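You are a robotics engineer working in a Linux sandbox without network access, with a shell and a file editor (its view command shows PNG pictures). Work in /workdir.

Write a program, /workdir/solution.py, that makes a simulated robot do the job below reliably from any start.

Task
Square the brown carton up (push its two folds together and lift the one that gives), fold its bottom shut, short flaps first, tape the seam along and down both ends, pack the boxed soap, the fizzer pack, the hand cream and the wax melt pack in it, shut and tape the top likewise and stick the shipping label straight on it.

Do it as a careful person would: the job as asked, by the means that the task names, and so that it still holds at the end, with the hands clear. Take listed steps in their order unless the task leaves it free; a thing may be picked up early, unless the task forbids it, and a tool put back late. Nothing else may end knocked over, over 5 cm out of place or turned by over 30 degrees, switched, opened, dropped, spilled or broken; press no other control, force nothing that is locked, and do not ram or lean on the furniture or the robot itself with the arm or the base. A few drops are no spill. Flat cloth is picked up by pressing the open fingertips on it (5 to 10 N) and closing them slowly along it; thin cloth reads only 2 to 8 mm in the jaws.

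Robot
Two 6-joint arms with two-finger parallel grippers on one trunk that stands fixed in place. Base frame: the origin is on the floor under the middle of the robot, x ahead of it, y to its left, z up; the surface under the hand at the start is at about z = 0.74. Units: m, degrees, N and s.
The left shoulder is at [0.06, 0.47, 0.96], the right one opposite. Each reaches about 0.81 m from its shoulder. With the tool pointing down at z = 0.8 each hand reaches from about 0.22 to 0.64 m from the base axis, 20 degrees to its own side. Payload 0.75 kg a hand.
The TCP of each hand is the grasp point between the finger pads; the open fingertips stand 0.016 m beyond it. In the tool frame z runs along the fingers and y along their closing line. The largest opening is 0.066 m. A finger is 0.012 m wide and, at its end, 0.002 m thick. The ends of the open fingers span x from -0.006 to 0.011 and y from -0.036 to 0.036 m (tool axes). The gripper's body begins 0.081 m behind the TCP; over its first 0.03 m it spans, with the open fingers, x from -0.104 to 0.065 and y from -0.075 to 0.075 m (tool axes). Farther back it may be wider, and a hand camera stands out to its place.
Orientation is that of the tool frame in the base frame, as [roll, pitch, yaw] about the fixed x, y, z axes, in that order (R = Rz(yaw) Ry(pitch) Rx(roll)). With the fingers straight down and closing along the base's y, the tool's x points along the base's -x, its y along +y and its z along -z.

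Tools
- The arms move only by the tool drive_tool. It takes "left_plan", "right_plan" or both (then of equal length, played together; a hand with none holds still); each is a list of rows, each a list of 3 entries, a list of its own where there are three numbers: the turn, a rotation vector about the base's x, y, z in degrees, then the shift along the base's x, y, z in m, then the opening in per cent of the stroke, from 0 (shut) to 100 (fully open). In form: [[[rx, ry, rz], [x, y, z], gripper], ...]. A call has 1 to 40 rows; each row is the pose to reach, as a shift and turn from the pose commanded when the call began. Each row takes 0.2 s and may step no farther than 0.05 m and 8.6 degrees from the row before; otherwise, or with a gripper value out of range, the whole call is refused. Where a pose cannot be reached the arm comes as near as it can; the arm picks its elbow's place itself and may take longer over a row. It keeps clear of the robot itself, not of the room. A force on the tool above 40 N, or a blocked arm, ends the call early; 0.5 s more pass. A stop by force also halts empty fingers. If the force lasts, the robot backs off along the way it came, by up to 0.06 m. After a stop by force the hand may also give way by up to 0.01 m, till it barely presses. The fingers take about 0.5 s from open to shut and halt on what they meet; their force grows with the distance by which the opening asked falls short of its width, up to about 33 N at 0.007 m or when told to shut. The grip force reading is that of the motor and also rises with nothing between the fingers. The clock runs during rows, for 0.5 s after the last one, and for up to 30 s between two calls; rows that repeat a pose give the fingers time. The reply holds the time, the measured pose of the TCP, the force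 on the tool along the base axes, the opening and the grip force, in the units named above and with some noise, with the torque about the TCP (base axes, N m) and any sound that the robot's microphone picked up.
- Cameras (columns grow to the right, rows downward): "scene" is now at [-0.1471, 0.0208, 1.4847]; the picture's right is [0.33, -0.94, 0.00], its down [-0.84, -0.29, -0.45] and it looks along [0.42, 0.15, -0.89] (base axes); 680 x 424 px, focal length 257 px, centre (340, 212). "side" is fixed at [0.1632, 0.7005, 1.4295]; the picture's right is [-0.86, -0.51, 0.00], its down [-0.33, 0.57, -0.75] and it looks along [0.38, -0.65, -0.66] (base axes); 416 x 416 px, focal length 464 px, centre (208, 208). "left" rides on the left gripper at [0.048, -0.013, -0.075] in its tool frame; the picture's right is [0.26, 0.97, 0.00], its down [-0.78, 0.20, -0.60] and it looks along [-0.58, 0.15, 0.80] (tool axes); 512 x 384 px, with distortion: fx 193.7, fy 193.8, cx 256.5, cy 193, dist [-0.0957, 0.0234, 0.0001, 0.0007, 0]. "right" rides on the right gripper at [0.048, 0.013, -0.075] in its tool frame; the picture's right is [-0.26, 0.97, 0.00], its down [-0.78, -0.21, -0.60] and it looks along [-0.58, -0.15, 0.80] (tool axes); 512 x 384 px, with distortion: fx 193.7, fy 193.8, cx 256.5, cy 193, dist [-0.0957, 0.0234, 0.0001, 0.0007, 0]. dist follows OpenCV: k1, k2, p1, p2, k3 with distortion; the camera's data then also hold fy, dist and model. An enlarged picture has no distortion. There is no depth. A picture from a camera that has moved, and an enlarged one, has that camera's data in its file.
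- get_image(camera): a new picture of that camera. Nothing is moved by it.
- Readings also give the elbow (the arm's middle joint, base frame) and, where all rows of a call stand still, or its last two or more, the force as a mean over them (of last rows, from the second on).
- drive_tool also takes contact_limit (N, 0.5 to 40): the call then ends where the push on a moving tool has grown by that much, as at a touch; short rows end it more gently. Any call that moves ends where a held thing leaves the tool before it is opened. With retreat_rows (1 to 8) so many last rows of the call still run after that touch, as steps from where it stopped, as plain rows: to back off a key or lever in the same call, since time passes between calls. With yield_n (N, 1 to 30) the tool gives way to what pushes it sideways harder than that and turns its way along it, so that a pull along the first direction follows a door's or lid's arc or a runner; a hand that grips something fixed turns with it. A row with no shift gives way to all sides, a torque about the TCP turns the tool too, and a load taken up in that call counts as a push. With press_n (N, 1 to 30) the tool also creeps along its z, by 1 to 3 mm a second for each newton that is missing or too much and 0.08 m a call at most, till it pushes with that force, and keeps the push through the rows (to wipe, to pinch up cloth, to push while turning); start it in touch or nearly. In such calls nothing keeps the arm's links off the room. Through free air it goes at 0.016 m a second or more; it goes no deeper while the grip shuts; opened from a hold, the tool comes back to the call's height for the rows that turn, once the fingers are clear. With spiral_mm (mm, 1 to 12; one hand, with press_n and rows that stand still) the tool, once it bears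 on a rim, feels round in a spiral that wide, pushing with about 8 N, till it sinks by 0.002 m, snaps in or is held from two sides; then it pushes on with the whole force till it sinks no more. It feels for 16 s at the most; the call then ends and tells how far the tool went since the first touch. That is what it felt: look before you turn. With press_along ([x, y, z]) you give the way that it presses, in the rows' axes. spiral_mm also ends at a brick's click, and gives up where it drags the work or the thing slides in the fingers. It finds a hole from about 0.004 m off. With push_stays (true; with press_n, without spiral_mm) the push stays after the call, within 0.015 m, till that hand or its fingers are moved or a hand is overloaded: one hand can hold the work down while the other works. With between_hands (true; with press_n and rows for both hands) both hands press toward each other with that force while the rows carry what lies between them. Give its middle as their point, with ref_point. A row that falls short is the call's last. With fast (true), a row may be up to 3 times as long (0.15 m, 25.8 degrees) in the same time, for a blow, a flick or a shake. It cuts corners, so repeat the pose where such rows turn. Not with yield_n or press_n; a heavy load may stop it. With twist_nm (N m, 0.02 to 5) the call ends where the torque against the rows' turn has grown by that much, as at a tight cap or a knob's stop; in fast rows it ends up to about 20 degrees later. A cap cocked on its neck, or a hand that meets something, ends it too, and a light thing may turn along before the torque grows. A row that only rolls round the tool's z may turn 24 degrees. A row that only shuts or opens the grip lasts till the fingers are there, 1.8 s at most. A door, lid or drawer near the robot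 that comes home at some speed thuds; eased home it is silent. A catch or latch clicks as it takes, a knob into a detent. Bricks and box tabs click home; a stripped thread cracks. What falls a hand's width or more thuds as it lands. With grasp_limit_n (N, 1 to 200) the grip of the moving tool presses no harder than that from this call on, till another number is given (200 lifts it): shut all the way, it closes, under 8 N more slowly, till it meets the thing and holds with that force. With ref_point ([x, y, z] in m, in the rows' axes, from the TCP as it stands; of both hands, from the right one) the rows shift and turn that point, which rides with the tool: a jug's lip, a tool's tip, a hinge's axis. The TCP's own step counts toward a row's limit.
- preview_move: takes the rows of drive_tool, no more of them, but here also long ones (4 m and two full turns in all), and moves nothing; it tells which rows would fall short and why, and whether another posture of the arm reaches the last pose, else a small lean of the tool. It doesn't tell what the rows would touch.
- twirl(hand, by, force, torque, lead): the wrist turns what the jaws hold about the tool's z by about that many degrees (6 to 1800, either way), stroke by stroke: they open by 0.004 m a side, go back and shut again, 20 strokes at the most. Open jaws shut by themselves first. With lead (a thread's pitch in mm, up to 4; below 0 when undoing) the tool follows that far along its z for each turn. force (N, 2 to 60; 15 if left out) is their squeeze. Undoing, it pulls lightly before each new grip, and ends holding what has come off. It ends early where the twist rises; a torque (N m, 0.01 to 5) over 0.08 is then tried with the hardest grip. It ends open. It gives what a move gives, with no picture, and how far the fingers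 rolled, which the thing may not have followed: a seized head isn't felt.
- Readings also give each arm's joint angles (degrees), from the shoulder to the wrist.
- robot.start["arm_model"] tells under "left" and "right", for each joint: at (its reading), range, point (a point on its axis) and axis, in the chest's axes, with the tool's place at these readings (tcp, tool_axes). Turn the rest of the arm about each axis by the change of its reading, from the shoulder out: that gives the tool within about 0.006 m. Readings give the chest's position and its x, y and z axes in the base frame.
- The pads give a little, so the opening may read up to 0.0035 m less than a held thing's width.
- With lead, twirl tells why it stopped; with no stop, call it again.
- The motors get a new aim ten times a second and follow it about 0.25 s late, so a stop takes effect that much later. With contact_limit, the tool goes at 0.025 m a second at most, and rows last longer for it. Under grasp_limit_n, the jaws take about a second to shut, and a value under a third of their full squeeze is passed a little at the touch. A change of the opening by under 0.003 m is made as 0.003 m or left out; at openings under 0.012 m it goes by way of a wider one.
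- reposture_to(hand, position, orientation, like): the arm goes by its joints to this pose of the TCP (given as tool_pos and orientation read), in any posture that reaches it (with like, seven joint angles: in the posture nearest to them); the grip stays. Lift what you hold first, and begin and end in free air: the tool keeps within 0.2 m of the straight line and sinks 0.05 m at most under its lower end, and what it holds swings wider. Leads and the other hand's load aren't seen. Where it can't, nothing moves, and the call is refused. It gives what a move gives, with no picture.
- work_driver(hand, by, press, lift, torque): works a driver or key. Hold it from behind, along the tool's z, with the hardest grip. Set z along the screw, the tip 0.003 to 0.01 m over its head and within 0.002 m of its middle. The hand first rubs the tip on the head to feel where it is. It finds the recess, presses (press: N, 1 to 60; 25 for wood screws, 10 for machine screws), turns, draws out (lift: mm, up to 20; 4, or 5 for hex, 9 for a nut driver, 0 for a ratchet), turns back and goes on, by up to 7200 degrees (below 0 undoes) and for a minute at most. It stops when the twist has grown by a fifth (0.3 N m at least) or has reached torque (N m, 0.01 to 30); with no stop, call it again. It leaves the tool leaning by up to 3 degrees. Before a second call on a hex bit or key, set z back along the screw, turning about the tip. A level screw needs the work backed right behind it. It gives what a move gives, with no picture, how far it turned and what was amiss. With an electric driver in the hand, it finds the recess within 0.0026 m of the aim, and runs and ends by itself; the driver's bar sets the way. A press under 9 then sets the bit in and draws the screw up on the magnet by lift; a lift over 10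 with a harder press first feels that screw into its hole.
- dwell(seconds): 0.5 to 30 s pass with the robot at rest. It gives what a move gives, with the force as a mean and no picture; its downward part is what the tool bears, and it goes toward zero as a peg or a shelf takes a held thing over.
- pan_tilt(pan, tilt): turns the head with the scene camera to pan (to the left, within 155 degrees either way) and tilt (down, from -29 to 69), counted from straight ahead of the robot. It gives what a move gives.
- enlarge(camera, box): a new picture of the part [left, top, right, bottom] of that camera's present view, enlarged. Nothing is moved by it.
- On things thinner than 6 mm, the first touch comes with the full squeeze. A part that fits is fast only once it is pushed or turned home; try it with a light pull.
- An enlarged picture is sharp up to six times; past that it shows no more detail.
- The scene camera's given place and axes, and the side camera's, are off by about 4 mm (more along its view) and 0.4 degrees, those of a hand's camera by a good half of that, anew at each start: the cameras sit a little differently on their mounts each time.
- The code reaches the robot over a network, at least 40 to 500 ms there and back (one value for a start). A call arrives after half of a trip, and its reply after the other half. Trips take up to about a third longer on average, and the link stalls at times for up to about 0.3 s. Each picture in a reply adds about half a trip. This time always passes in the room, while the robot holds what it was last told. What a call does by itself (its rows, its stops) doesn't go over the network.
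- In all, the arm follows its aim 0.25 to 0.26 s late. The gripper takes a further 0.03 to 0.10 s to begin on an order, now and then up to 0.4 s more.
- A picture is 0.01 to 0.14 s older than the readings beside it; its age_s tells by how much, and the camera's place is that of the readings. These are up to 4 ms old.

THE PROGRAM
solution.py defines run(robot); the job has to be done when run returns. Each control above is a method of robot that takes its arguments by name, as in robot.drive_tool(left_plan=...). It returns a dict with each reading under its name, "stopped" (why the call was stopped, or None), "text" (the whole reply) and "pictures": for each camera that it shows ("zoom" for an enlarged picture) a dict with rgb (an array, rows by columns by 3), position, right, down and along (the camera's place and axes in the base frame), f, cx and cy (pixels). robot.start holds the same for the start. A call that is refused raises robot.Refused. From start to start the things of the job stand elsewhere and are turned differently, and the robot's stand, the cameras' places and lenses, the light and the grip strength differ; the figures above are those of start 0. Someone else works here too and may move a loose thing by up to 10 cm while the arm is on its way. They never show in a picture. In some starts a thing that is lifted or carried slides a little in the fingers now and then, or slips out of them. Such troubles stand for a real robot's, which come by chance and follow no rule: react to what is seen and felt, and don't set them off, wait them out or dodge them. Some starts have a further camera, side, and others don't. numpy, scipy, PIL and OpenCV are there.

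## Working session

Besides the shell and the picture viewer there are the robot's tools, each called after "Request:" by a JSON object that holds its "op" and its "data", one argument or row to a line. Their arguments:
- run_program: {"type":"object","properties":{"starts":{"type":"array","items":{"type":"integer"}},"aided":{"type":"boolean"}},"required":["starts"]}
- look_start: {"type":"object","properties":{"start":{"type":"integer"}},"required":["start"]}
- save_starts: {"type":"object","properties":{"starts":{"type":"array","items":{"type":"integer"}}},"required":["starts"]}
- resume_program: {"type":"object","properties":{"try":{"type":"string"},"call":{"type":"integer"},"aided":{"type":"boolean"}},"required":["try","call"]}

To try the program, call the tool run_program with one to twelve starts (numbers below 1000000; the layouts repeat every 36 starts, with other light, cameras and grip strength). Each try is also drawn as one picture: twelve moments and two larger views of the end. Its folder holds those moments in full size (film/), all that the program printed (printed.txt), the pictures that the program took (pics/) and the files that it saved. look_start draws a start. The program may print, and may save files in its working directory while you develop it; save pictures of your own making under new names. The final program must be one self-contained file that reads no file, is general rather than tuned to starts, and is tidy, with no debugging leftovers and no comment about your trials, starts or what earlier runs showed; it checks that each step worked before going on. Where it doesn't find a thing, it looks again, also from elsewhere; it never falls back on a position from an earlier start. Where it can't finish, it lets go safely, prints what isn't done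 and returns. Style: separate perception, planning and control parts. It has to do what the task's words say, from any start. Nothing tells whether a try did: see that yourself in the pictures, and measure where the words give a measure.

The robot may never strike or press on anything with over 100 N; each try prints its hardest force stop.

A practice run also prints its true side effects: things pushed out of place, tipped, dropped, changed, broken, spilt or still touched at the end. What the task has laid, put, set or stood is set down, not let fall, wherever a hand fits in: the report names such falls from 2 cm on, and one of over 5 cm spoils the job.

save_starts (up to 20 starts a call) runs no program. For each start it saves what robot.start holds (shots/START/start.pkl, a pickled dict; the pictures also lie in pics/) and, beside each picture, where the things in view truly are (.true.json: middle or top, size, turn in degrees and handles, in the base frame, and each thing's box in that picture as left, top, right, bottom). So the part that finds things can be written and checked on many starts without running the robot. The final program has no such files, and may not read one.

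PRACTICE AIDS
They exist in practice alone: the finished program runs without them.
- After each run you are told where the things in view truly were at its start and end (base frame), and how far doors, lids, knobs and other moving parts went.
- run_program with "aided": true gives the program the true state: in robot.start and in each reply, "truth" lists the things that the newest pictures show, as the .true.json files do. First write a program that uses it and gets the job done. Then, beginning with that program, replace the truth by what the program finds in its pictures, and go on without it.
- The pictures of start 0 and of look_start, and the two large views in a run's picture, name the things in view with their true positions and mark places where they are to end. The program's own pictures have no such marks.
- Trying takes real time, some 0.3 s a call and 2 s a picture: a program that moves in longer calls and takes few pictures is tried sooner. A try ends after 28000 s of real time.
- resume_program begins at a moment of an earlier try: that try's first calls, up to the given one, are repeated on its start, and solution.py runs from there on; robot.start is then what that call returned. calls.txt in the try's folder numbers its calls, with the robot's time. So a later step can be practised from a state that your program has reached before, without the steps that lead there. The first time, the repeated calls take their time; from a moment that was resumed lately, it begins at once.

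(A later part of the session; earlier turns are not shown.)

```bash
cd /workdir && cat src/worker.py src/control.py
```

```text
from finding import *
from planning import *
import contextlib

# ======================================================================
# Control: looking, moving about and moving things
# ======================================================================

SURVEY_POSTURES = np.array([[13.0, 11, 112, 76, 47, -120], [10, 18, 106, 63, 56, -133], [4, -6, 115, 42, 63, -139],
                            [67, 48, 54, -86, 79, -131], [75, 53, 56, -93, 87, -12], [64, 37, 57, -61, 62, 132],
                            [10, -38, 140, 41, 49, 38], [-7, 23, 107, 81, 87, 49]])
SURVEY_PATCHES = np.array([[0.8, 0.0, 0.88], [0.58, 0.3, 0.76], [0.4, -0.24, 0.79], [0.35, 0.05, 0.74],
                           [0.6, -0.02, 0.76], [0.6, 0.6, 0.79]])
OTHER = {"left": "right", "right": "left"}


def gap(first, second):
    """How far two poses of a thing are apart, counting a degree as 2 mm; a plain box is the same after half a turn."""
    turns = [np.eye(3)] + [turn(axis, 180) for axis in np.eye(3) if len(first.parts) == 1]
    return norm(first.place - second.place) + 0.002 * min(norm(rotvec(first.axes @ G @ second.axes.T)) for G in turns)


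def cocked(thing, pivot, play):
    """A thing turned about a point by a rotation vector in its own axes."""
    G = turn(thing.axes @ play)
    return thing.moved(pivot + G @ (thing.place - pivot), G @ thing.axes)


def checked(plan, what, least=-0.008):
    """The option of a plan (option, margin), if there is room for it."""
    option, room = plan
    if option is None or room < least:
        raise Failure(f"there is no room to {what}")
    return option


class Worker:
    """The robot with what it knows of the bench."""

    def __init__(self, robot):
        self.robot = robot
        self.arms = Arms(robot)
        self.cameras = Cameras(robot, self.arms)
        self.bench, self.things, self.cast, self.packed = None, {}, {}, set()
        self.held = dict.fromkeys(HANDS)  # name, and the thing in tool axes
        self.taken = dict.fromkeys(HANDS)  # the thing as it lay, and the waypoint at which it was gripped

    # ---- looking

    def arm(self, hand):
        blocks = arm_blocks(hand, self.arms.joints(hand), self.arms.width(hand))
        return blocks + (self.carried(hand).blocks() if self.held[hand] else [])

    def carried(self, hand):
        (p, R), thing = self.arms.pose(hand), self.held[hand][1]
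        return thing.moved(p + R @ thing.place, R @ thing.axes)

    def sight(self, view):
        screens = [block for hand in HANDS if hand != view.camera
                   for block in arm_blocks(hand, self.arms.joints(hand), self.arms.width(hand))]
        return Sight(view, self.cast[view.camera], screens + [ROBOT_PLATE])

    def look(self, point, width):
        return self.sight(self.cameras.close_up(np.asarray(point, float), width))

    def glance(self, hand):
        return self.sight(self.cameras.take(hand))

    def look_from(self, hand, point, facing):
        """Take a hand to where its camera sees a point, from the side of a direction if it can."""
        self.go(hand, checked(plan_view(hand, point, facing, self.obstacles(hand)), "look from nearby", 0.005), hold=2)
        return self.glance(hand)

    def round_about(self, *left_out):
        return all_blocks(thing for name, thing in self.things.items() if name not in left_out + ("unknown",))

    def calibrate(self):
        """Look at the bench from all round, and learn from that where the hands and cameras truly are."""
        self.arms.reply = self.robot.pan_tilt(pan=5, tilt=50)
        self.arms.travel(left=[PARK], right=[PARK])
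        self.cameras.take("scene")
        views = [self.cameras.close_up(point, 0.45) for point in SURVEY_PATCHES]
        for hand in HANDS:
            for posture in SURVEY_POSTURES:
                self.arms.travel(**{hand: [posture]}, hold=2)
                views.append(self.cameras.take(hand))
            self.arms.travel(**{hand: [PARK]})
        support = calibrate(self.cameras, views)
        for hand in HANDS:
            self.arms.adopt(hand)
        for camera in self.cameras.error:
            own = [view.camera == camera for view in views]
            if support[own].sum() < 20:
                raise Failure(f"the {camera} camera saw too little to be calibrated")
            self.cast[camera] = bench_shade(list(itertools.compress(views, own)))

    def seek(self, name, finder, point, width, hands=()):
        """Find a thing round a point; failing that in a wider view with the arms away, then from the hands."""
        def as_it_is():
            return [self.look(point, width)] + [self.glance(hand) for hand in hands]

        def with_arms_away():
            self.park(*HANDS)
            return [self.look(point, 2 * width)]

        def from_hand(hand):
            return [self.look_from(hand, np.asarray(point, float), unit(on_table(shoulder(hand)) - on_table(point)))]

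        near = "left" if point[1] > 0 else "right"
        for looking in (as_it_is, with_arms_away, lambda: from_hand(near), lambda: from_hand(OTHER[near])):
            thing = finder(looking(), self.round_about(name))
            if thing is not None:
                self.things[name] = thing
                return thing
        raise Failure(f"the {name} is not to be seen")

    def track(self, name, *hands):
        """Bring a resting thing's pose up to date, also through the cameras of hands; tells how far it was off."""
        thing, others = self.things[name], self.round_about(name)
        sights = [self.look(thing.place, 0.62 if name in ("carton", "gun") else 0.3)] + [self.glance(hand) for hand in hands]
        if name == "carton":
            found = find_carton(sights, others, [thing])
        else:
            fit = fit_gun(sights, thing, others) if name == "gun" else search(sights, thing, 0.012, 8, others)
            found = best_fit([fit], THING_SEEN + 0.1)
        self.things[name] = found or self.find_again(name)
        return gap(thing, self.things[name])

    def inspect_carton(self, *guesses, shears=(), walls=(), angles=(), hands=()):
        """Find the carton in one of the guessed states, and measure its shear and the upper flaps of some walls."""
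        def finder(sights, others):
            carton = find_carton(sights, others, guesses, shears)
            if carton is None or not walls:
                return carton
            return refine(sights, fit_flaps(sights, carton, others, walls, angles), others)[0]

        return self.seek("carton", finder, guesses[0].place, 0.62, hands)

    def review(self):
        """Make sure that the loose things still lie where they were."""
        sights = [self.look((0.56, 0.1, TABLE), 1.0)]
        for name in [name for name in ("gun", *PACKS) if name in self.things and name not in self.packed]:
            match = Match(sights, self.things[name], self.round_about(name))
            if match.colour_count > 40 and match.colour_support()[0] < 0.6:
                self.track(name)

    def find_again(self, name):
        last = self.things[name]
        if name == "carton":
            return self.inspect_carton(last)
        if name in PACKS:
            return self.seek(name, lambda sights, others: find_pack(name, sights, others, self.bench.floor_at, PACK_ATTITUDES), last.place, 0.5)
        return self.seek(name, {"gun": find_gun, "label": find_label}[name], last.place, 0.6)

    def check_hold(self, hand, sight, plays=(0 * Z,), lasting=False):
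        """Fit the pose of what a hand holds, which may have slid between the pads; tells how far it was off.

        plays are rotation vectors, in its own axes, by which it may also be cocked, for the moment or lastingly.
        """
        (name, before), (p, R), others, fits = self.held[hand], self.arms.pose(hand), self.round_about(), []
        pads = R[:, [2, 0, 1]]
        for play in plays:
            thing, support = search([sight], cocked(self.carried(hand), p, play), 0.02, 30, others, pads, 2)
            fits.append(refine_freely([sight], thing, others, pads) if lasting else (cocked(thing, p, -play), support))
        found = best_fit(fits, 0.4)
        if found is None:
            raise Failure(f"the {name} is not seen in the {hand} hand")
        self.held[hand] = name, in_hand(found, p, R)
        return gap(before, self.held[hand][1])

    # ---- moving

    def obstacles(self, hand):
        return (self.bench.solids() if self.bench else [ROBOT_PLATE]) + self.arm(OTHER[hand])

    def ensure(self, done):
        reason = self.arms.reply["stopped"] or "out of reach"
        if not done:
            raise (Slipped if "left the tool" in reason else Failure)("a move ended early: " + reason)

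    def go(self, hand, goal, bend=1, hold=1):
        """Take a hand through free air to a waypoint or a posture."""
        opening = self.arms.grip[hand]
        if not isinstance(goal, np.ndarray):
            goal, opening = posture_for(hand, goal, bend), opening if goal[2] is None else goal[2]
        if np.abs(goal - self.arms.aim[hand]).max() > 0.5 or opening != self.arms.grip[hand]:
            load = skin_of(self.held[hand][1].blocks(), 0.025) if self.held[hand] else None
            way, _ = plan_transit(hand, self.arms.aim[hand], goal, opening, self.obstacles(hand), load)
            self.ensure(self.arms.travel(**{hand: way[:-1] + [(*forward(hand, goal), opening)]}, hold=hold, bend=np.sign(goal[4])))

    def go_both(self, row, bends=None):
        for hand in HANDS:
            self.go(hand, row[hand], bends[hand] if bends else 1)

    def park(self, *hands):
        for hand in hands:
            self.go(hand, PARK)

    def move(self, hand, waypoints, **options):
        self.ensure(self.arms.move(**{hand: waypoints}, **options))

    def move_both(self, rows, **options):
        self.ensure(self.arms.move(**route_of(rows), **options))

    def withdraw(self, hand, shift):
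        """End any push, then shift a hand."""
        p, R = self.arms.aimed(hand)
        self.move(hand, [(p, R, None, 0 * Z), (p + shift, R)], step=0.015)

    def lag(self, hand):
        return self.arms.aimed(hand)[0] - self.arms.pose(hand)[0]

    def wait(self, seconds):
        self.arms.reply = self.robot.dwell(seconds=seconds)

    def pick_up(self, hand, name, held, grasp):
        self.held[hand], self.taken[hand] = (name, held), (self.things.pop(name), grasp)

    def give_up(self, hand, thing):
        self.things[self.held[hand][0]], self.held[hand] = thing, None
        self.arms.load[hand], self.arms.point[hand] = (0.0, np.zeros(3)), np.zeros(3)

    def set_down(self, hand, waypoint):
        """Lower what a hand holds to a waypoint, and on till it touches."""
        for depth in np.arange(0, 0.031, 0.005):
            self.move(hand, [(waypoint[0] - depth * Z, waypoint[1], None, -5 * Z)], step=0.005, hold=2)
            self.robot.say("set down", depth, self.lag(hand))
            if self.lag(hand)[2] < 0.002:
                break
        self.move(hand, [(waypoint[0] - (depth + self.lag(hand)[2]) * Z, waypoint[1], None, -Z)], hold=0)

    def put_back(self, hand):
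        """Set a held thing down where it was taken."""
        thing, grasp = self.taken[hand]
        opening, grasp = grasp[2], raised(grasp, 0 * Z, 0)
        self.go(hand, raised(grasp, 0.16 * Z + 0.04 * unit(on_table(shoulder(hand)) - on_table(grasp[0]))))
        self.move(hand, [raised(grasp, 0.02 * Z)], step=0.008)
        self.move(hand, [(*grasp[:3], -4 * Z)], step=0.004, hold=2)
        self.give_up(hand, thing)
        self.move(hand, [raised(grasp, 0 * Z, opening)], hold=3)
        self.withdraw(hand, 0.06 * Z)

    def back_off(self):
        """After a trouble: take the hands away from whatever they touch, and put back what they hold."""
        for hand in HANDS:
            self.arms.adopt(hand)
            if self.held[hand] and self.held[hand][0] != "label" and self.arms.width(hand) < 0.01:
                self.give_up(hand, self.taken[hand][0].moved(np.r_[self.carried(hand).place[:2], self.taken[hand][0].place[2]]))
            opening = self.arms.grip[hand] if self.held[hand] else max(self.arms.grip[hand], 20)
            self.arms.move(**{hand: [(None, None, opening)]}, hold=3)
        for hand in HANDS:
            p, R = self.arms.aimed(hand)
            back = 0 * Z if self.held[hand] else -0.05 * R[:, 2]
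            with contextlib.suppress(Failure):
                self.move(hand, [(p + back, R), (p + back + np.clip(1.0 - p[2], 0, 0.08) * Z, R)], step=0.01)
        for hand in sorted(HANDS, key=lambda hand: self.held[hand] is not None):
            if self.held[hand] and self.held[hand][0] != "label":
                self.put_back(hand)
            self.park(hand)

    def approach(self, name, hovering, *cameras):
        """Take hands to the row hovering(thing) beside a thing, again if the thing has been moved meanwhile."""
        for _ in range(4):
            row = hovering(self.things[name])
            for hand in row:
                self.go(hand, row[hand])
            self.arms.settle(*row, tolerance=0.003)
            if self.track(name, *cameras) < 0.012:
                return self.things[name]
        raise Failure(f"the {name} does not stay in its place")

    def pull(self, pressing, start, goal, force):
        """Press the hands of the row pressing(pose, height, push) on a thing and move it over the table, making up for their lag."""
        def rows(parts, lags):
            return [{hand: (waypoint[0] + lags[hand], *waypoint[1:]) for hand, waypoint in pressing(pose, 0, push).items()}
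                    for pose, push in dragged(start, goal, force, parts)]

        hands = pressing(start, 0, 0 * Z)
        self.move_both(rows(np.linspace(0, 0.75, 5), dict.fromkeys(hands, 0 * Z)), step=0.008, swing=3, hold=2)
        self.move_both(rows((0.9, 1), {hand: self.lag(hand) * [1, 1, 0] for hand in hands}), step=0.008, swing=3, hold=2)

    def drag(self, name, pressing, goal, force, *cameras):
        """Press on top of a thing with the row pressing(pose, height, push) and drag it to a goal."""
        start = self.approach(name, lambda thing: pressing(thing, 0.04, 0 * Z), *cameras)
        self.move_both([pressing(start, 0.01, 0 * Z)], step=0.01, hold=0)
        self.pull(pressing, start, goal, force)
        self.move_both([pressing(goal, 0.002, 0 * Z), pressing(goal, 0.045, 0 * Z)], step=0.012)
        self.things[name] = goal
        self.track(name, *cameras)
from geometry import *

# ======================================================================
# Control: soft arms with friction
# ======================================================================

DEADBAND = np.array([0.17, 0.62, 0.40, 0.06, 0.10, 0.18])  # degrees a joint trails its command
SAG = np.array([0.0, 2.5, 1.2, 0.0, 0.0, 0.0])  # degrees for each metre of the hand's lever
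HAND_MASS_CENTRE = np.array([-0.01, 0.0, -0.10])
GIVE = np.array([0.76, 0.30, 0.25, 0.9, 0.4, 2.7])  # degrees a joint yields to a N m
NO_PUSH = np.zeros(3)
STRAIGHT_WRIST = 15.0


class Arms:
    """Moves the hands along true poses, allowing for zero errors, sag and friction of the joints."""

    def __init__(self, robot):
        self.robot = robot
        self.reply = robot.start
        self.zero = {h: np.zeros(6) for h in HANDS}
        self.grip = {h: 100.0 for h in HANDS}
        self.load = {h: (0.0, np.zeros(3)) for h in HANDS}
        self.point = {h: np.zeros(3) for h in HANDS}  # where the hand pushes, in tool axes
        self.aim, self.sent, self.lean, self.trim, self.push = {}, {}, {}, {}, {}
        self.unsure = set()  # hands whose last command is only guessed
        for h in HANDS:
            self.guess_command(h)

    # ---- readings

    def read_pose(self, hand):
        axes = Rotation.from_euler("xyz", self.reply[hand + "_orientation"], degrees=True).as_matrix()
        return np.array(self.reply[hand + "_tool_pos"]), axes

    def read_joints(self, hand):
        q = np.delete(self.reply[hand + "_joint angles"], 2)
        options = postures(hand, *self.read_pose(hand))
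        best = min(options, key=lambda o: np.abs(o - q).sum(), default=q)
        return best if np.abs(best - q).max() < 1 else q

    def joints(self, hand):
        return self.read_joints(hand) + self.zero[hand]

    def pose(self, hand):
        return forward(hand, self.joints(hand))

    def aimed(self, hand):
        return forward(hand, self.aim[hand])

    def width(self, hand):
        return self.reply[hand + "_grip_width"]

    def force(self, hand):
        return np.array(self.reply[hand + "_force"])

    # ---- commands

    def sag(self, hand, q):
        p, R = forward(hand, q)
        weight, centre = self.load[hand]
        return (SAG * jacobian(hand, q, p + R @ HAND_MASS_CENTRE)[2]
                + GIVE * weight * jacobian(hand, q, p + R @ centre)[2])

    def adopt(self, hand):
        """Take the measured pose for the one aimed at."""
        self.aim[hand] = self.joints(hand)
        self.lean[hand], self.trim[hand], self.push[hand] = np.zeros(6), np.zeros(6), np.zeros(3)

    def guess_command(self, hand):
        q = self.read_joints(hand)
        self.sent[hand] = q + self.sag(hand, q)
        self.unsure.add(hand)
        self.adopt(hand)

    def command_rows(self, hand, path):
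        """For each step of a path: joints to command, grip, joints aimed at, side of the friction, push."""
        rows = [(self.sent[hand], self.grip[hand], self.aim[hand], self.lean[hand], self.push[hand])]
        for q, grip, push in path:
            lean = np.clip(rows[-1][3] + (q - rows[-1][2]) / 0.05, -1, 1)
            p, R = forward(hand, q)
            give = GIVE * (push @ jacobian(hand, q, p + R @ self.point[hand])[:3])
            allowance = self.sag(hand, q) + DEADBAND * lean + self.trim[hand] + give
            rows.append((np.clip(q - self.zero[hand] + allowance, JOINT_LOW + 0.5, JOINT_HIGH - 0.5), grip, q, lean, push))
        return rows

    @staticmethod
    def smoothed(rows):
        """Split rows that step too far, or change the allowance for friction and load too fast."""
        out = {h: [] for h in rows}
        for i in range(1, len(next(iter(rows.values())))):
            parts = 1
            for h in rows:
                a, b = rows[h][i - 1], rows[h][i]
                (p0, R0), (p1, R1) = forward(h, a[0]), forward(h, b[0])
                parts = max(parts, norm(p1 - p0) / 0.045, norm(rotvec(R1 @ R0.T)) / 8,
                            np.abs(b[0] - b[2] - a[0] + a[2]).max() / 0.65)
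            parts = int(np.ceil(parts))
            for h in rows:
                a, b = rows[h][i - 1], rows[h][i]
                out[h] += [(a[0] + t * (b[0] - a[0]), b[1], a[2] + t * (b[2] - a[2]), b[3], b[4])
                           for t in np.arange(1, parts + 1) / parts]
        return out

    def play(self, paths, hold=1, **options):
        """Run paths {hand: [(joints, grip, push)]} together; False if the robot ended them early."""
        count = max(len(path) for path in paths.values()) + hold
        rows = self.smoothed({h: self.command_rows(h, path + path[-1:] * (count - len(path)))
                              for h, path in paths.items()})
        for first in range(0, len(next(iter(rows.values()))), 40):
            plans = {}
            for h in rows:
                p0, R0 = forward(h, self.sent[h])
                poses = [(*forward(h, row[0]), row[1]) for row in rows[h][first:first + 40]]
                plans[h + "_plan"] = [[rotvec(R @ R0.T).tolist(), (p - p0).tolist(), float(grip)] for p, R, grip in poses]
            self.reply = self.robot.drive_tool(**plans, **options)
            for h in rows:
                self.sent[h], self.grip[h], self.aim[h], self.lean[h], self.push[h] = rows[h][first:first + 40][-1]
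            if self.reply["stopped"] or "out of reach" in self.reply["text"]:
                for h in rows:
                    self.guess_command(h)
                return False
        return True

    def line_paths(self, routes, step, swing):
        """Joint paths along straight lines through routes {hand: [(position, axes, grip, push)]}; None keeps a value."""
        now = {h: (*self.aimed(h), self.grip[h], self.push[h]) for h in routes}
        paths = {h: [] for h in routes}
        for i in range(max(len(route) for route in routes.values())):
            goal = {}
            for h, route in routes.items():
                given = tuple(route[min(i, len(route) - 1)]) + (None, None, None)
                goal[h] = [now[h][k] if given[k] is None else given[k] for k in range(4)]
            turns = {h: rotvec(goal[h][1] @ now[h][1].T) for h in routes}
            count = max(max(norm(goal[h][0] - now[h][0]) / step, norm(turns[h]) / swing) for h in routes)
            count = max(1, int(np.ceil(count - 1e-6)))
            for h in routes:
                for part in np.arange(1, count + 1) / count:
                    like = paths[h][-1][0] if paths[h] else self.aim[h]
                    p, push = (now[h][k] + part * (goal[h][k] - now[h][k]) for k in (0, 3))
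                    R = turn(turns[h], part) @ now[h][1]
                    paths[h].append((nearest_posture(h, within_reach(h, p, R), R, like), goal[h][2], push))
            now = goal
        return paths

    def move(self, step=0.03, swing=6.0, hold=1, left=None, right=None, **options):
        routes = {h: route for h, route in zip(HANDS, (left, right)) if route is not None}
        return self.play(self.line_paths(routes, step, swing), hold, **options)

    def joint_path(self, hand, start, end, grip):
        samples = [start + t * (end - start) for t in np.linspace(0, 1, 120)]
        poses = [forward(hand, q) for q in samples]
        path, last = [], 0
        for i in range(1, len(samples) - 1):
            (p0, R0), (p1, R1) = poses[last], poses[i + 1]
            if norm(p1 - p0) > 0.03 or np.trace(R1 @ R0.T) < 1 + 2 * cosd(6) or np.abs(samples[i + 1] - samples[last]).max() > 10:
                path.append((samples[i], grip, NO_PUSH))
                last = i
        return path + [(end, grip, NO_PUSH)]

    def reposture(self, hand, q):
        """Command joint angles outright. Unlike rows, that can pass the straight wrist and needs no earlier command."""
        row = self.command_rows(hand, [(q, self.grip[hand], NO_PUSH)])[-1]
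        p, R = forward(hand, row[0])
        self.reply = self.robot.reposture_to(hand=hand, position=p.tolist(), like=np.insert(row[0], 2, 0).tolist(),
                                             orientation=Rotation.from_matrix(R).as_euler("xyz", degrees=True).tolist())
        self.sent[hand], self.grip[hand], self.aim[hand], self.lean[hand], self.push[hand] = row
        self.unsure.discard(hand)

    def travel(self, left=None, right=None, hold=1, bend=1):
        """Move by the joints through routes of poses (position, axes[, grip]) or of joint angles."""
        paths = {}
        for h, route in zip(HANDS, (left, right)):
            if route is None:
                continue
            q, grip, paths[h], self.trim[h] = self.aim[h], self.grip[h], [], np.zeros(6)
            for goal in route:
                if isinstance(goal, np.ndarray):
                    end = goal
                else:
                    end = nearest_posture(h, goal[0], goal[1], np.array([0, 0, 0, 0, 900.0 * bend, 0]))
                    grip = goal[2] if len(goal) > 2 else grip
                paths[h] += self.joint_path(h, q, end, grip)
                q = end
        for h, path in paths.items():
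            straight = [i for i, step in enumerate(path[:-1]) if abs(step[0][4]) < STRAIGHT_WRIST]
            if straight:
                if straight[0] > 0 and not self.play({h: path[:straight[0]]}, 0):
                    return False
                self.reposture(h, path[straight[-1] + 1][0])
                paths[h] = path[straight[-1] + 1:]
        if not self.play(paths, hold):
            return False
        for h in sorted(self.unsure & set(paths)):
            self.reposture(h, self.aim[h])
        return True

    def settle(self, *hands, tolerance=0.0013, tries=3):
        """In free air, trim the commands until the hands stand where they were sent.

        A joint that has to go back passes its goal a little, so that it comes to rest from the same side as before.
        """
        for _ in range(tries):
            paths = {}
            for h in hands:
                if norm(self.pose(h)[0] - self.aimed(h)[0]) > tolerance:
                    error = self.aim[h] - self.joints(h)
                    error[np.abs(error) < 0.04] = 0
                    self.trim[h] = self.trim[h] + np.clip(error, -1.5, 1.5)
                    beyond = self.aim[h] + 0.15 * np.sign(error) * (error * self.lean[h] <= 0)
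                    paths[h] = [(q, self.grip[h], NO_PUSH) for q in (beyond, beyond, self.aim[h])]
            if not paths or not self.play(paths):
                break
```

```bash
cd /workdir && cat src/planning.py
```

```text
from routes import *
import functools
import itertools

# ======================================================================
# Planning: where the work is done, and the ways there
# ======================================================================

STIFFNESS = 700.0  # N/m of an arm, roughly
ROOM = 0.012  # a margin with which a plan is taken at once
PARK = np.array([-25.0, -15, 100, 0, 85, -25])
SEAM_YAW = 45.0
KNOB_REACH = 0.745  # of the right hand, along the table from its shoulder
GUN_SWIVEL = 57.0  # the tilt of the fingers on the tape gun at which its handle lies against the hand
PACK_PLACES = {"boxed soap": (-0.048, -0.033), "fizzer pack": (-0.012, 0.036), "hand cream": (0.048, -0.038),
               "wax melt pack": (0.068, 0.024)}  # along and across the carton; the tallest is clear of the short flaps' swing
FARTHEST_IN = "wax melt pack"  # whose place takes the longest reach
WRIST_BEND = {"left": 1, "right": -1}  # for the squeeze


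class Bench:
    """What is known of the things on the bench; a thing that is held or packed is not listed."""

    def __init__(self, things, edge):
        self.things, self.edge = things, edge
        packs = [things[name] for name in PACKS]
        things["board"], things["feeder"] = board(packs), feeder(things["label"])
        side = max(0.38, things["board"].blocks()[0].skin(1)[:, 1].max() + 0.02)
        things["unknown"] = Thing([span((0.4, 1), (side, 1), (TABLE, 0.84)), span((0.66, 1), (side + 0.04, 1), (TABLE, 0.97)),
                                   span((0.8, 1), (-0.3, 0.2), (TABLE, 1.05))], np.zeros(3), np.eye(3))

    def floor_at(self, point):
        """The height of the board, or off it of the table."""
        under = np.r_[point[:2], TABLE + BOARD / 2]
        return TABLE + BOARD * (self.things["board"].blocks()[0].distance(under) < 0)

    def solids(self, *left_out):
        """The blocks of all things but the named ones."""
        return all_blocks(thing for name, thing in self.things.items() if name not in left_out) + [ROBOT_PLATE]


def clearance(points, blocks):
    """The least distance of points from blocks, up to 0.1 m."""
    middle = points.mean(0)
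    least, radius = 0.1, np.linalg.norm(points - middle, axis=1).max()
    for block in blocks:
        if block.distance(middle) - radius < least:
            least = min(least, block.distance(points).min())
    return least


def skin_of(blocks, spacing=0.015):
    return np.vstack([block.skin(spacing) for block in blocks])


@functools.lru_cache(None)
def hand_skin(opening):
    """Points on the gripper's body and on its fingers, close enough on the edges not to miss a flap."""
    return [np.vstack([skin_of(parts, 0.02)] + [part.edges(0.005)[0] for part in parts]) for parts in hand_parts(opening / 100 * STROKE)]


def arm_clearance(hand, q, opening, blocks, load=None):
    """How far an arm, and the points of its load in tool axes, are from blocks, and the hand's body from the table."""
    p, R, joints, _ = arm_chain(hand, q)
    body, fingers = (p + points @ R.T for points in hand_skin(round(opening)))
    points = np.vstack([body, fingers] + ([] if load is None else [p + load @ R.T]))
    return min(body[:, 2].min() - TABLE, clearance(points, blocks), clearance(np.linspace(*joints[2:4], 8), blocks) - 0.035)


def posture_for(hand, waypoint, bend=1):
    return nearest_posture(hand, within_reach(hand, *waypoint[:2]), waypoint[1], np.array([0, 0, 0, 0, 900.0 * bend, 0]))


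def margin(hand, waypoints, blocks, load=None, bend=1):
    """How far a hand stays, at waypoints, from its limits and from blocks."""
    least = 0.1
    for p, R, opening, push in waypoints:
        wrist = p - WRIST_TO_TCP * R[:, 2] - shoulder(hand)
        spare = REACH - max(norm(wrist), norm(wrist + push / STIFFNESS))
        if spare < 0:
            return spare - 0.05
        q = posture_for(hand, (p, R), bend)
        angles = min(joint_margin(q) - 3, abs(q[4]) - 12)
        least = min(least, 2 * spare, 0.002 * angles, arm_clearance(hand, q, opening, blocks, load))
    return least


def rows_margin(rows, blocks, bends=None):
    return min(margin(hand, waypoints, blocks, bend=bends[hand] if bends else 1) for hand, waypoints in route_of(rows).items())


def choose(options, margins, enough=ROOM):
    """The first option whose margins, of which there is a series, are all enough; else the one with the most."""
    best, most = None, -np.inf
    for option in options:
        least = np.inf
        for value in margins(option):
            least = min(least, value)
            if least <= most:
                break
        if least > most + 0.001:
            best, most = option, least
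        if most >= enough:
            break
    return best, most


def spots(xs, ys, yaws, liked, liked_yaw):
    """Places (x, y) and yaws on a grid, those nearest to the liked ones first."""
    options = [(np.array([x, y]), yaw) for x, y, yaw in itertools.product(xs, ys, yaws)]
    return sorted(options, key=lambda o: norm(o[0] - liked[:2]) + 0.002 * abs(o[1] - liked_yaw))


def carton_clearance(carton, blocks):
    return clearance(skin_of(carton.blocks(), 0.03), blocks)


def footprint_clearance(carton, blocks):
    """How far a flat carton is from blocks as seen from above, however thin they are."""
    return carton_clearance(carton, [Block(block.centre, 2 * block.half + 0.3 * Z, block.axes, None, block.is_round) for block in blocks])


def opened(flat, shear):
    """The flat carton opened to a shear, with its lower wall where it is."""
    return flat.changed(shear).shifted(WIDTH / 2 * (cosd(flat.shear) - cosd(shear)) * flat.axes[:, 0], 0)


def tube_from(carton):
    """Where the opened carton is to lie, so that the right hand reaches far enough over it."""
    crease, left = lower_crease(carton, -1), carton.axes[:, 0]
    return lying_carton(crease + (LENGTH / 2 - np.clip(crease[1] + 0.015, 0, 0.12)) * left, carton.yaw, 90)


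def opening_margins(bench, flat, wary):
    """Margins for squaring the carton up where it lies; wary is the extra room to leave the right hand."""
    ground, floors, tube = bench.solids("carton")[:-1], dict.fromkeys(HANDS, 0.0), tube_from(flat)
    yield margin("right", [right_fold(flat, 2, 0.0, FEELING_GAP), overfolding(tube, 135)], ground) - wary
    yield margin("left", [left_stop(flat, 0.001, FEELING_GAP), left_stop(flat, 0.03, FEELING_GAP)], ground)
    yield rows_margin([opening(flat, floors, 30, 20, 0), opening(flat, floors, 80, 8, 0)], ground)
    yield footprint_clearance(flat, ground) + 0.008
    yield min(carton_clearance(carton, [ROBOT_PLATE]) for carton in (opened(flat, 15), opened(flat, 35), tube)) + 0.002
    yield min(carton_clearance(tube, ground) + 0.004, carton_clearance(opened(tube, 135), ground) + 0.015)


def plan_opening(bench, wary=0.0):
    """Where the flat carton is slid to be squared up."""
    now, ground = bench.things["carton"], bench.solids("carton")[:-1]

    def margins(flat):
        yield from opening_margins(bench, flat, wary)
        yield footprint_clearance(between(now, flat, 0.5), ground) + 0.015

    nearest = max(0.33, bench.edge + 0.07)
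    options = spots(nearest + 0.015 * np.arange(6), np.arange(-0.1, 0.17, 0.0075), (90, 83, 97, 76),
                    np.array([nearest, min(now.place[1], 0.07)]), 90)
    return choose((lying_carton(spot, yaw, 2) for spot, yaw in options), margins)


def plan_sliding(flat, goal, blocks):
    """Where each hand presses on the flat carton, to slide it to a goal."""
    def spot_for(hand):
        options = itertools.product((0.135, 0.115, 0.095, 0.075, 0.055), (0, 0.02, 0.04))
        return choose(options, lambda spot: (margin(hand, [sliding(pose, spots=dict.fromkeys(HANDS, spot))[hand]], blocks)
                                             for pose in (flat, goal)), 0.025)[0]

    return {hand: spot_for(hand) for hand in HANDS}


def beyond_knob_reach(tool):
    return max(0, norm(on_table(tool.place) - on_table(shoulder("right"))) - KNOB_REACH)


def plan_gun_push(tool, blocks):
    """How far the left hand pushes the gun along, to bring its knob within the right hand's reach."""
    def margins(way):
        goal = tool.shifted(way * tool.axes[:, 0], 0)
        yield margin("left", [behind_handle(tool, 0.015), behind_handle(tool, -way)], blocks)
        yield clearance(skin_of(goal.blocks()), blocks)
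        yield 0.005 - 0.2 * beyond_knob_reach(goal)

    return choose(np.arange(0.03, 0.13, 0.01), margins, 0.005)


def plan_stance(tool, goal, blocks):
    """The bearing and tilt of the right hand's fingers on the gun's knob, for dragging it to a goal."""
    outward = heading(tool.place + goal.place - 2 * shoulder("right")) - between(tool, goal, 0.5).yaw

    def margins(stance):
        for pose in (tool, goal):
            yield margin("right", [at_knob(pose, stance, height, opening=75) for height in (0, 0.03)], blocks + pose.blocks()[-1:])

    return choose(((outward + swing, tilt) for tilt in (40, 30, 47, 53) for swing in (0, -10, 10, -20, 20)), margins)


def gun_margins(tool, tilt, blocks):
    """Margins for taking the gun up from where it lies."""
    grasp = gun_grasp(tool, tilt)
    yield margin("left", [grasp, raised(grasp, 0.05 * Z)], blocks)


def gun_options(bench, may_drag=True):
    """Poses in which the gun lies or to which it can be dragged, each with a tilt for taking it and a margin."""
    now, blocks = bench.things["gun"], bench.solids("gun", "carton")
    places = spots(np.arange(0.48, 0.67, 0.025), np.arange(-0.17, 0.07, 0.025), (0, 12, 24), now.place, 0)
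    options = []
    for tool in [now] + [now.moved(np.r_[spot, now.place[2]], rot_z(angle) @ now.axes) for spot, angle in places if may_drag]:
        rooms = {tilt: min(gun_margins(tool, tilt, blocks)) for tilt in (50, 45, 40, 30)}
        way = np.inf
        if tool is not now and max(rooms.values()) > 0:
            way = min(clearance(skin_of(between(now, tool, part).blocks()), blocks) for part in (0.5, 1))
        options += [(tool, tilt, min(room, way)) for tilt, room in rooms.items() if min(room, way) > 0]
    return options


def plan_gun(options, carton):
    """The option of gun_options to use beside the standing carton."""
    blocks = carton.folded(90, 45).blocks()

    def margins(option):
        tool, tilt, room = option
        yield room
        yield clearance(skin_of(tool.blocks()), blocks) - 0.01
        yield from gun_margins(tool, tilt, blocks)
        if tool is not options[0][0]:
            yield margin("right", [at_knob(tool, (heading(tool.place - shoulder("right")) - tool.yaw, 48), opening=75)], blocks)

    return choose(options, margins)


def usual_hold():
    """How the gun hangs in the left hand."""
    tool = gun(np.zeros(3), np.eye(3))
    return in_hand(tool, *gun_grasp(tool, GUN_SWIVEL)[:2])


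def plan_standing(bench, shut):
    """Where the lying carton is stood up, with its lower flaps shut or not."""
    lying, blocks = bench.things["carton"], bench.solids("carton")
    lasting = bench.solids("carton", "gun", *(PACKS if shut else ()))[:-1]
    guns, held = gun_options(bench), usual_hold()
    load, item = skin_of(held.blocks(), 0.025), pack(FARTHEST_IN, np.zeros(3), np.eye(3))
    pack_held = in_hand(item, *pack_grasp(item, 1, 1, 25)[:2])

    def margins(carton):
        yield margin("right", [holding_shut(carton, 0.07, 0, 16, 45), holding_shut(carton, 0.07, 0.07)], blocks)
        yield carton_clearance(carton.folded(0, -60 * shut), blocks) - 0.005
        yield rows_margin([short_flaps(carton, 0), long_flaps(carton, -60 * shut), long_flaps(carton, 90)], blocks)
        yield min(carton_clearance(rolled(lying, carton, angle), blocks[:-1]) for angle in (40, 60, 75))
        yield margin("right", [rolling(lying, carton, angle) for angle in (45, 90)], blocks)
        yield margin("left", [taping(carton, held, -0.145, -0.06, 90), taping(carton, held, 0.14, -0.058, 33),
                              taping(carton, held, 0.16, -0.05, 58)], lasting, load)
        yield plan_gun(guns, carton)[1]
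        if shut:
            yield plan_pack_place(FARTHEST_IN, pack_held, carton, [])[1] + 0.01

    nearest = max(0.335, bench.edge + 0.085)
    options = spots(nearest + 0.015 * np.arange(5), np.arange(-0.09, 0.13, 0.015), (SEAM_YAW,), np.array([nearest, 0.06]), SEAM_YAW)
    return choose((standing_carton(spot, yaw, 90 * shut) for spot, yaw in options), margins)


def plan_lying(bench):
    """Where the carton, standing with its taped bottom up, is laid down."""
    standing, blocks = bench.things["carton"], bench.solids("carton")[:-1]

    def margins(lying):
        poses = [tipped(standing, lying, carried, angle, 0) for carried, angle in ((1, 90), (1, 60), (1, 0), (0.5, 0))]
        for pose in poses:
            yield rows_margin([squeezing(pose), squeezing(pose, 0.02)], blocks, WRIST_BEND)
        yield margin("right", [rolling(lying, standing, 0)], blocks)
        yield min(carton_clearance(pose, blocks) for pose in poses)

    nearest = max(0.335, bench.edge + 0.07)
    options = spots(nearest + 0.015 * np.arange(6), np.arange(-0.06, 0.2, 0.015), (90, 80, 70, 100), np.array([nearest, 0.09]), 90)
    return choose((lying_carton(spot, yaw, 90, [[0] * 4, [90] * 4]) for spot, yaw in options), margins)


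def plan_view(hand, point, facing, blocks):
    """A pose from which a hand's camera sees a point, best of all from the side of a direction."""
    options = [touch(point - distance * axes[:, 2], axes, 100) for swing in (0, 30, -30, 60, -60) for tilt in (45, 30, 60)
               for distance in (0.14, 0.2) for spin in (0, 180) for axes in [tilted(rot_z(swing) @ -facing, tilt) @ rot_z(spin)]]
    return choose(options, lambda option: [margin(hand, [option], blocks)], 0.025)


def plan_pack_grasp(item, blocks):
    """A waypoint from which the left hand takes a pack, and the pack's pose in the shut hand."""
    size = 2 * item.parts[0].half
    sides = [k for k in range(3) if size[k] < 0.055 and abs(item.axes[2, k]) < 0.5]
    options = sorted(itertools.product(sides, (1, -1), (25, 12, 35), (0, 8, -8, 15, -15), (0, 10, -10, 20, -20)),
                     key=lambda o: abs(o[2] - 25) + 2 * abs(o[3]) + 1.2 * abs(o[4]))

    def margins(option):
        grasp = pack_grasp(item, *option)
        yield margin("left", [grasp, drawn_up(grasp, 0.04)], blocks)
        yield margin("left", [grasp, drawn_up(grasp, 0.008)], item.blocks()) + 0.0005

    option, room = choose(options, margins, 0.005)
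    return (pack_grasp(item, *option), in_hand(item, *pack_grasp(item, *option[:3])[:2])), room


def plan_pack_drag(item, blocks):
    """A place, nearer to the left shoulder, from which a pack can be taken."""
    options = [nearer("left", item, distance, swing) for distance in (0.04, 0.06, 0.08, 0.11, 0.14) for swing in (0, 25, -25)]

    def margins(goal):
        yield min(clearance(skin_of(between(item, goal, part).blocks()) + 0.01 * Z, blocks) for part in (0.3, 0.6, 1))
        yield plan_pack_grasp(goal, blocks)[1]

    return choose(options, margins, 0.005)


def plan_pack_place(name, held, carton, blocks):
    """The waypoints that bring a held pack down to its place in the carton, and its pose there."""
    end, side = PACK_PLACES[name]
    along, aside = np.sign(end) * carton.axes[:, 0], np.sign(side) * carton.axes[:, 1]
    across = held.axes[:, np.abs(held.axes[1]).argmax()]
    across, longest = across * np.sign(across[1]), held.axes[:, 0] * np.sign(0.3 * held.axes[2, 0] - held.axes[0, 0])
    flat = np.column_stack([along, np.cross(Z, along), Z]) @ np.column_stack([longest, across, np.cross(longest, across)]).T
    cock = np.degrees(np.arcsin(flat[2, 1] * np.sign(flat[:, 1] @ aside)))
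    middle = carton.at(np.array([end, side, CARD / 2 - SHORT_HINGE]))

    def lowered(lean, pitch):
        R = turn(np.cross(aside, Z), lean - cock) @ turn(np.cross(Z, along), pitch) @ flat
        item = held.moved(middle + np.abs((R @ held.axes)[2]) @ held.parts[0].half * Z, R @ held.axes)
        p = item.place - R @ held.place
        inward = carton.place - middle
        inward[2] = 0
        way = [within_reach("left", p + 0.2 * Z + 0.45 * inward, R, 0.005), p + 0.08 * Z + 0.25 * inward, p + 0.03 * Z, p]
        return [(point, R, None, 0 * Z) for point in way]

    def margins(waypoints):
        yield margin("left", [(p, R, releasing(held), push) for p, R, _, push in waypoints], blocks)

    waypoints, room = choose((lowered(lean, pitch) for pitch in (0, -5, 5, -10, 10, -16, 16, -22) for lean in (16, 13, 19, 10)), margins, 0.004)
    return (waypoints, held.moved(middle + np.abs((flat @ held.axes)[2]) @ held.parts[0].half * Z, flat @ held.axes)), room


def plan_label_pinch(sheet, carton):
    """How the label is to sit in the fingers, and the angle by which they peel it up."""
    def margins(option):
        held, peel = option
        yield margin("right", [label_pinch(sheet, held, 70, back, peel) for back in (0.035, 0)], [ROBOT_PLATE])
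        yield margin("right", [raised(label_pinch(label_goal(carton), held), 0.009 * Z)], [ROBOT_PLATE]) + 0.005

    return choose([(label_hold(bearing), peel) for bearing, peel in ((75, 20), (80, 24), (85, 28), (90, 30), (68, 18))], margins)


def lifted(q, angle):
    """A posture with the whole arm swung up at the shoulder."""
    return q - angle * np.eye(6)[1]


def plan_transit(hand, start, goal, opening, blocks, load=None):
    """Postures through which an arm gets from one posture to another without touching blocks."""
    def room(q):
        p, R = forward(hand, q)
        return min(arm_clearance(hand, q, opening, blocks, load), (p + R @ TIP)[2] - TABLE)

    ends = np.array([start, goal])
    rooms = np.array([room(start), room(goal)])

    def margins(way):
        for a, b in zip([start] + way, way):
            for q in np.linspace(a, b, int(np.abs(b - a).max() / 5) + 2)[1:]:
                allowed = np.minimum(rooms - 0.003 + 0.001 * np.abs(q - ends).max(1), 0.025).min()
                yield room(q) - allowed

    ways = [[goal]]
    for angle in (8, 16, 28):
        ways += [[lifted(start, angle), goal], [lifted(goal, angle), goal], [lifted(start, angle), lifted(goal, angle), goal]]
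    ways += [[lifted(start, angle), PARK, lifted(goal, angle), goal] for angle in (0, 16, 28)]
    return choose(ways, margins, 0)
```

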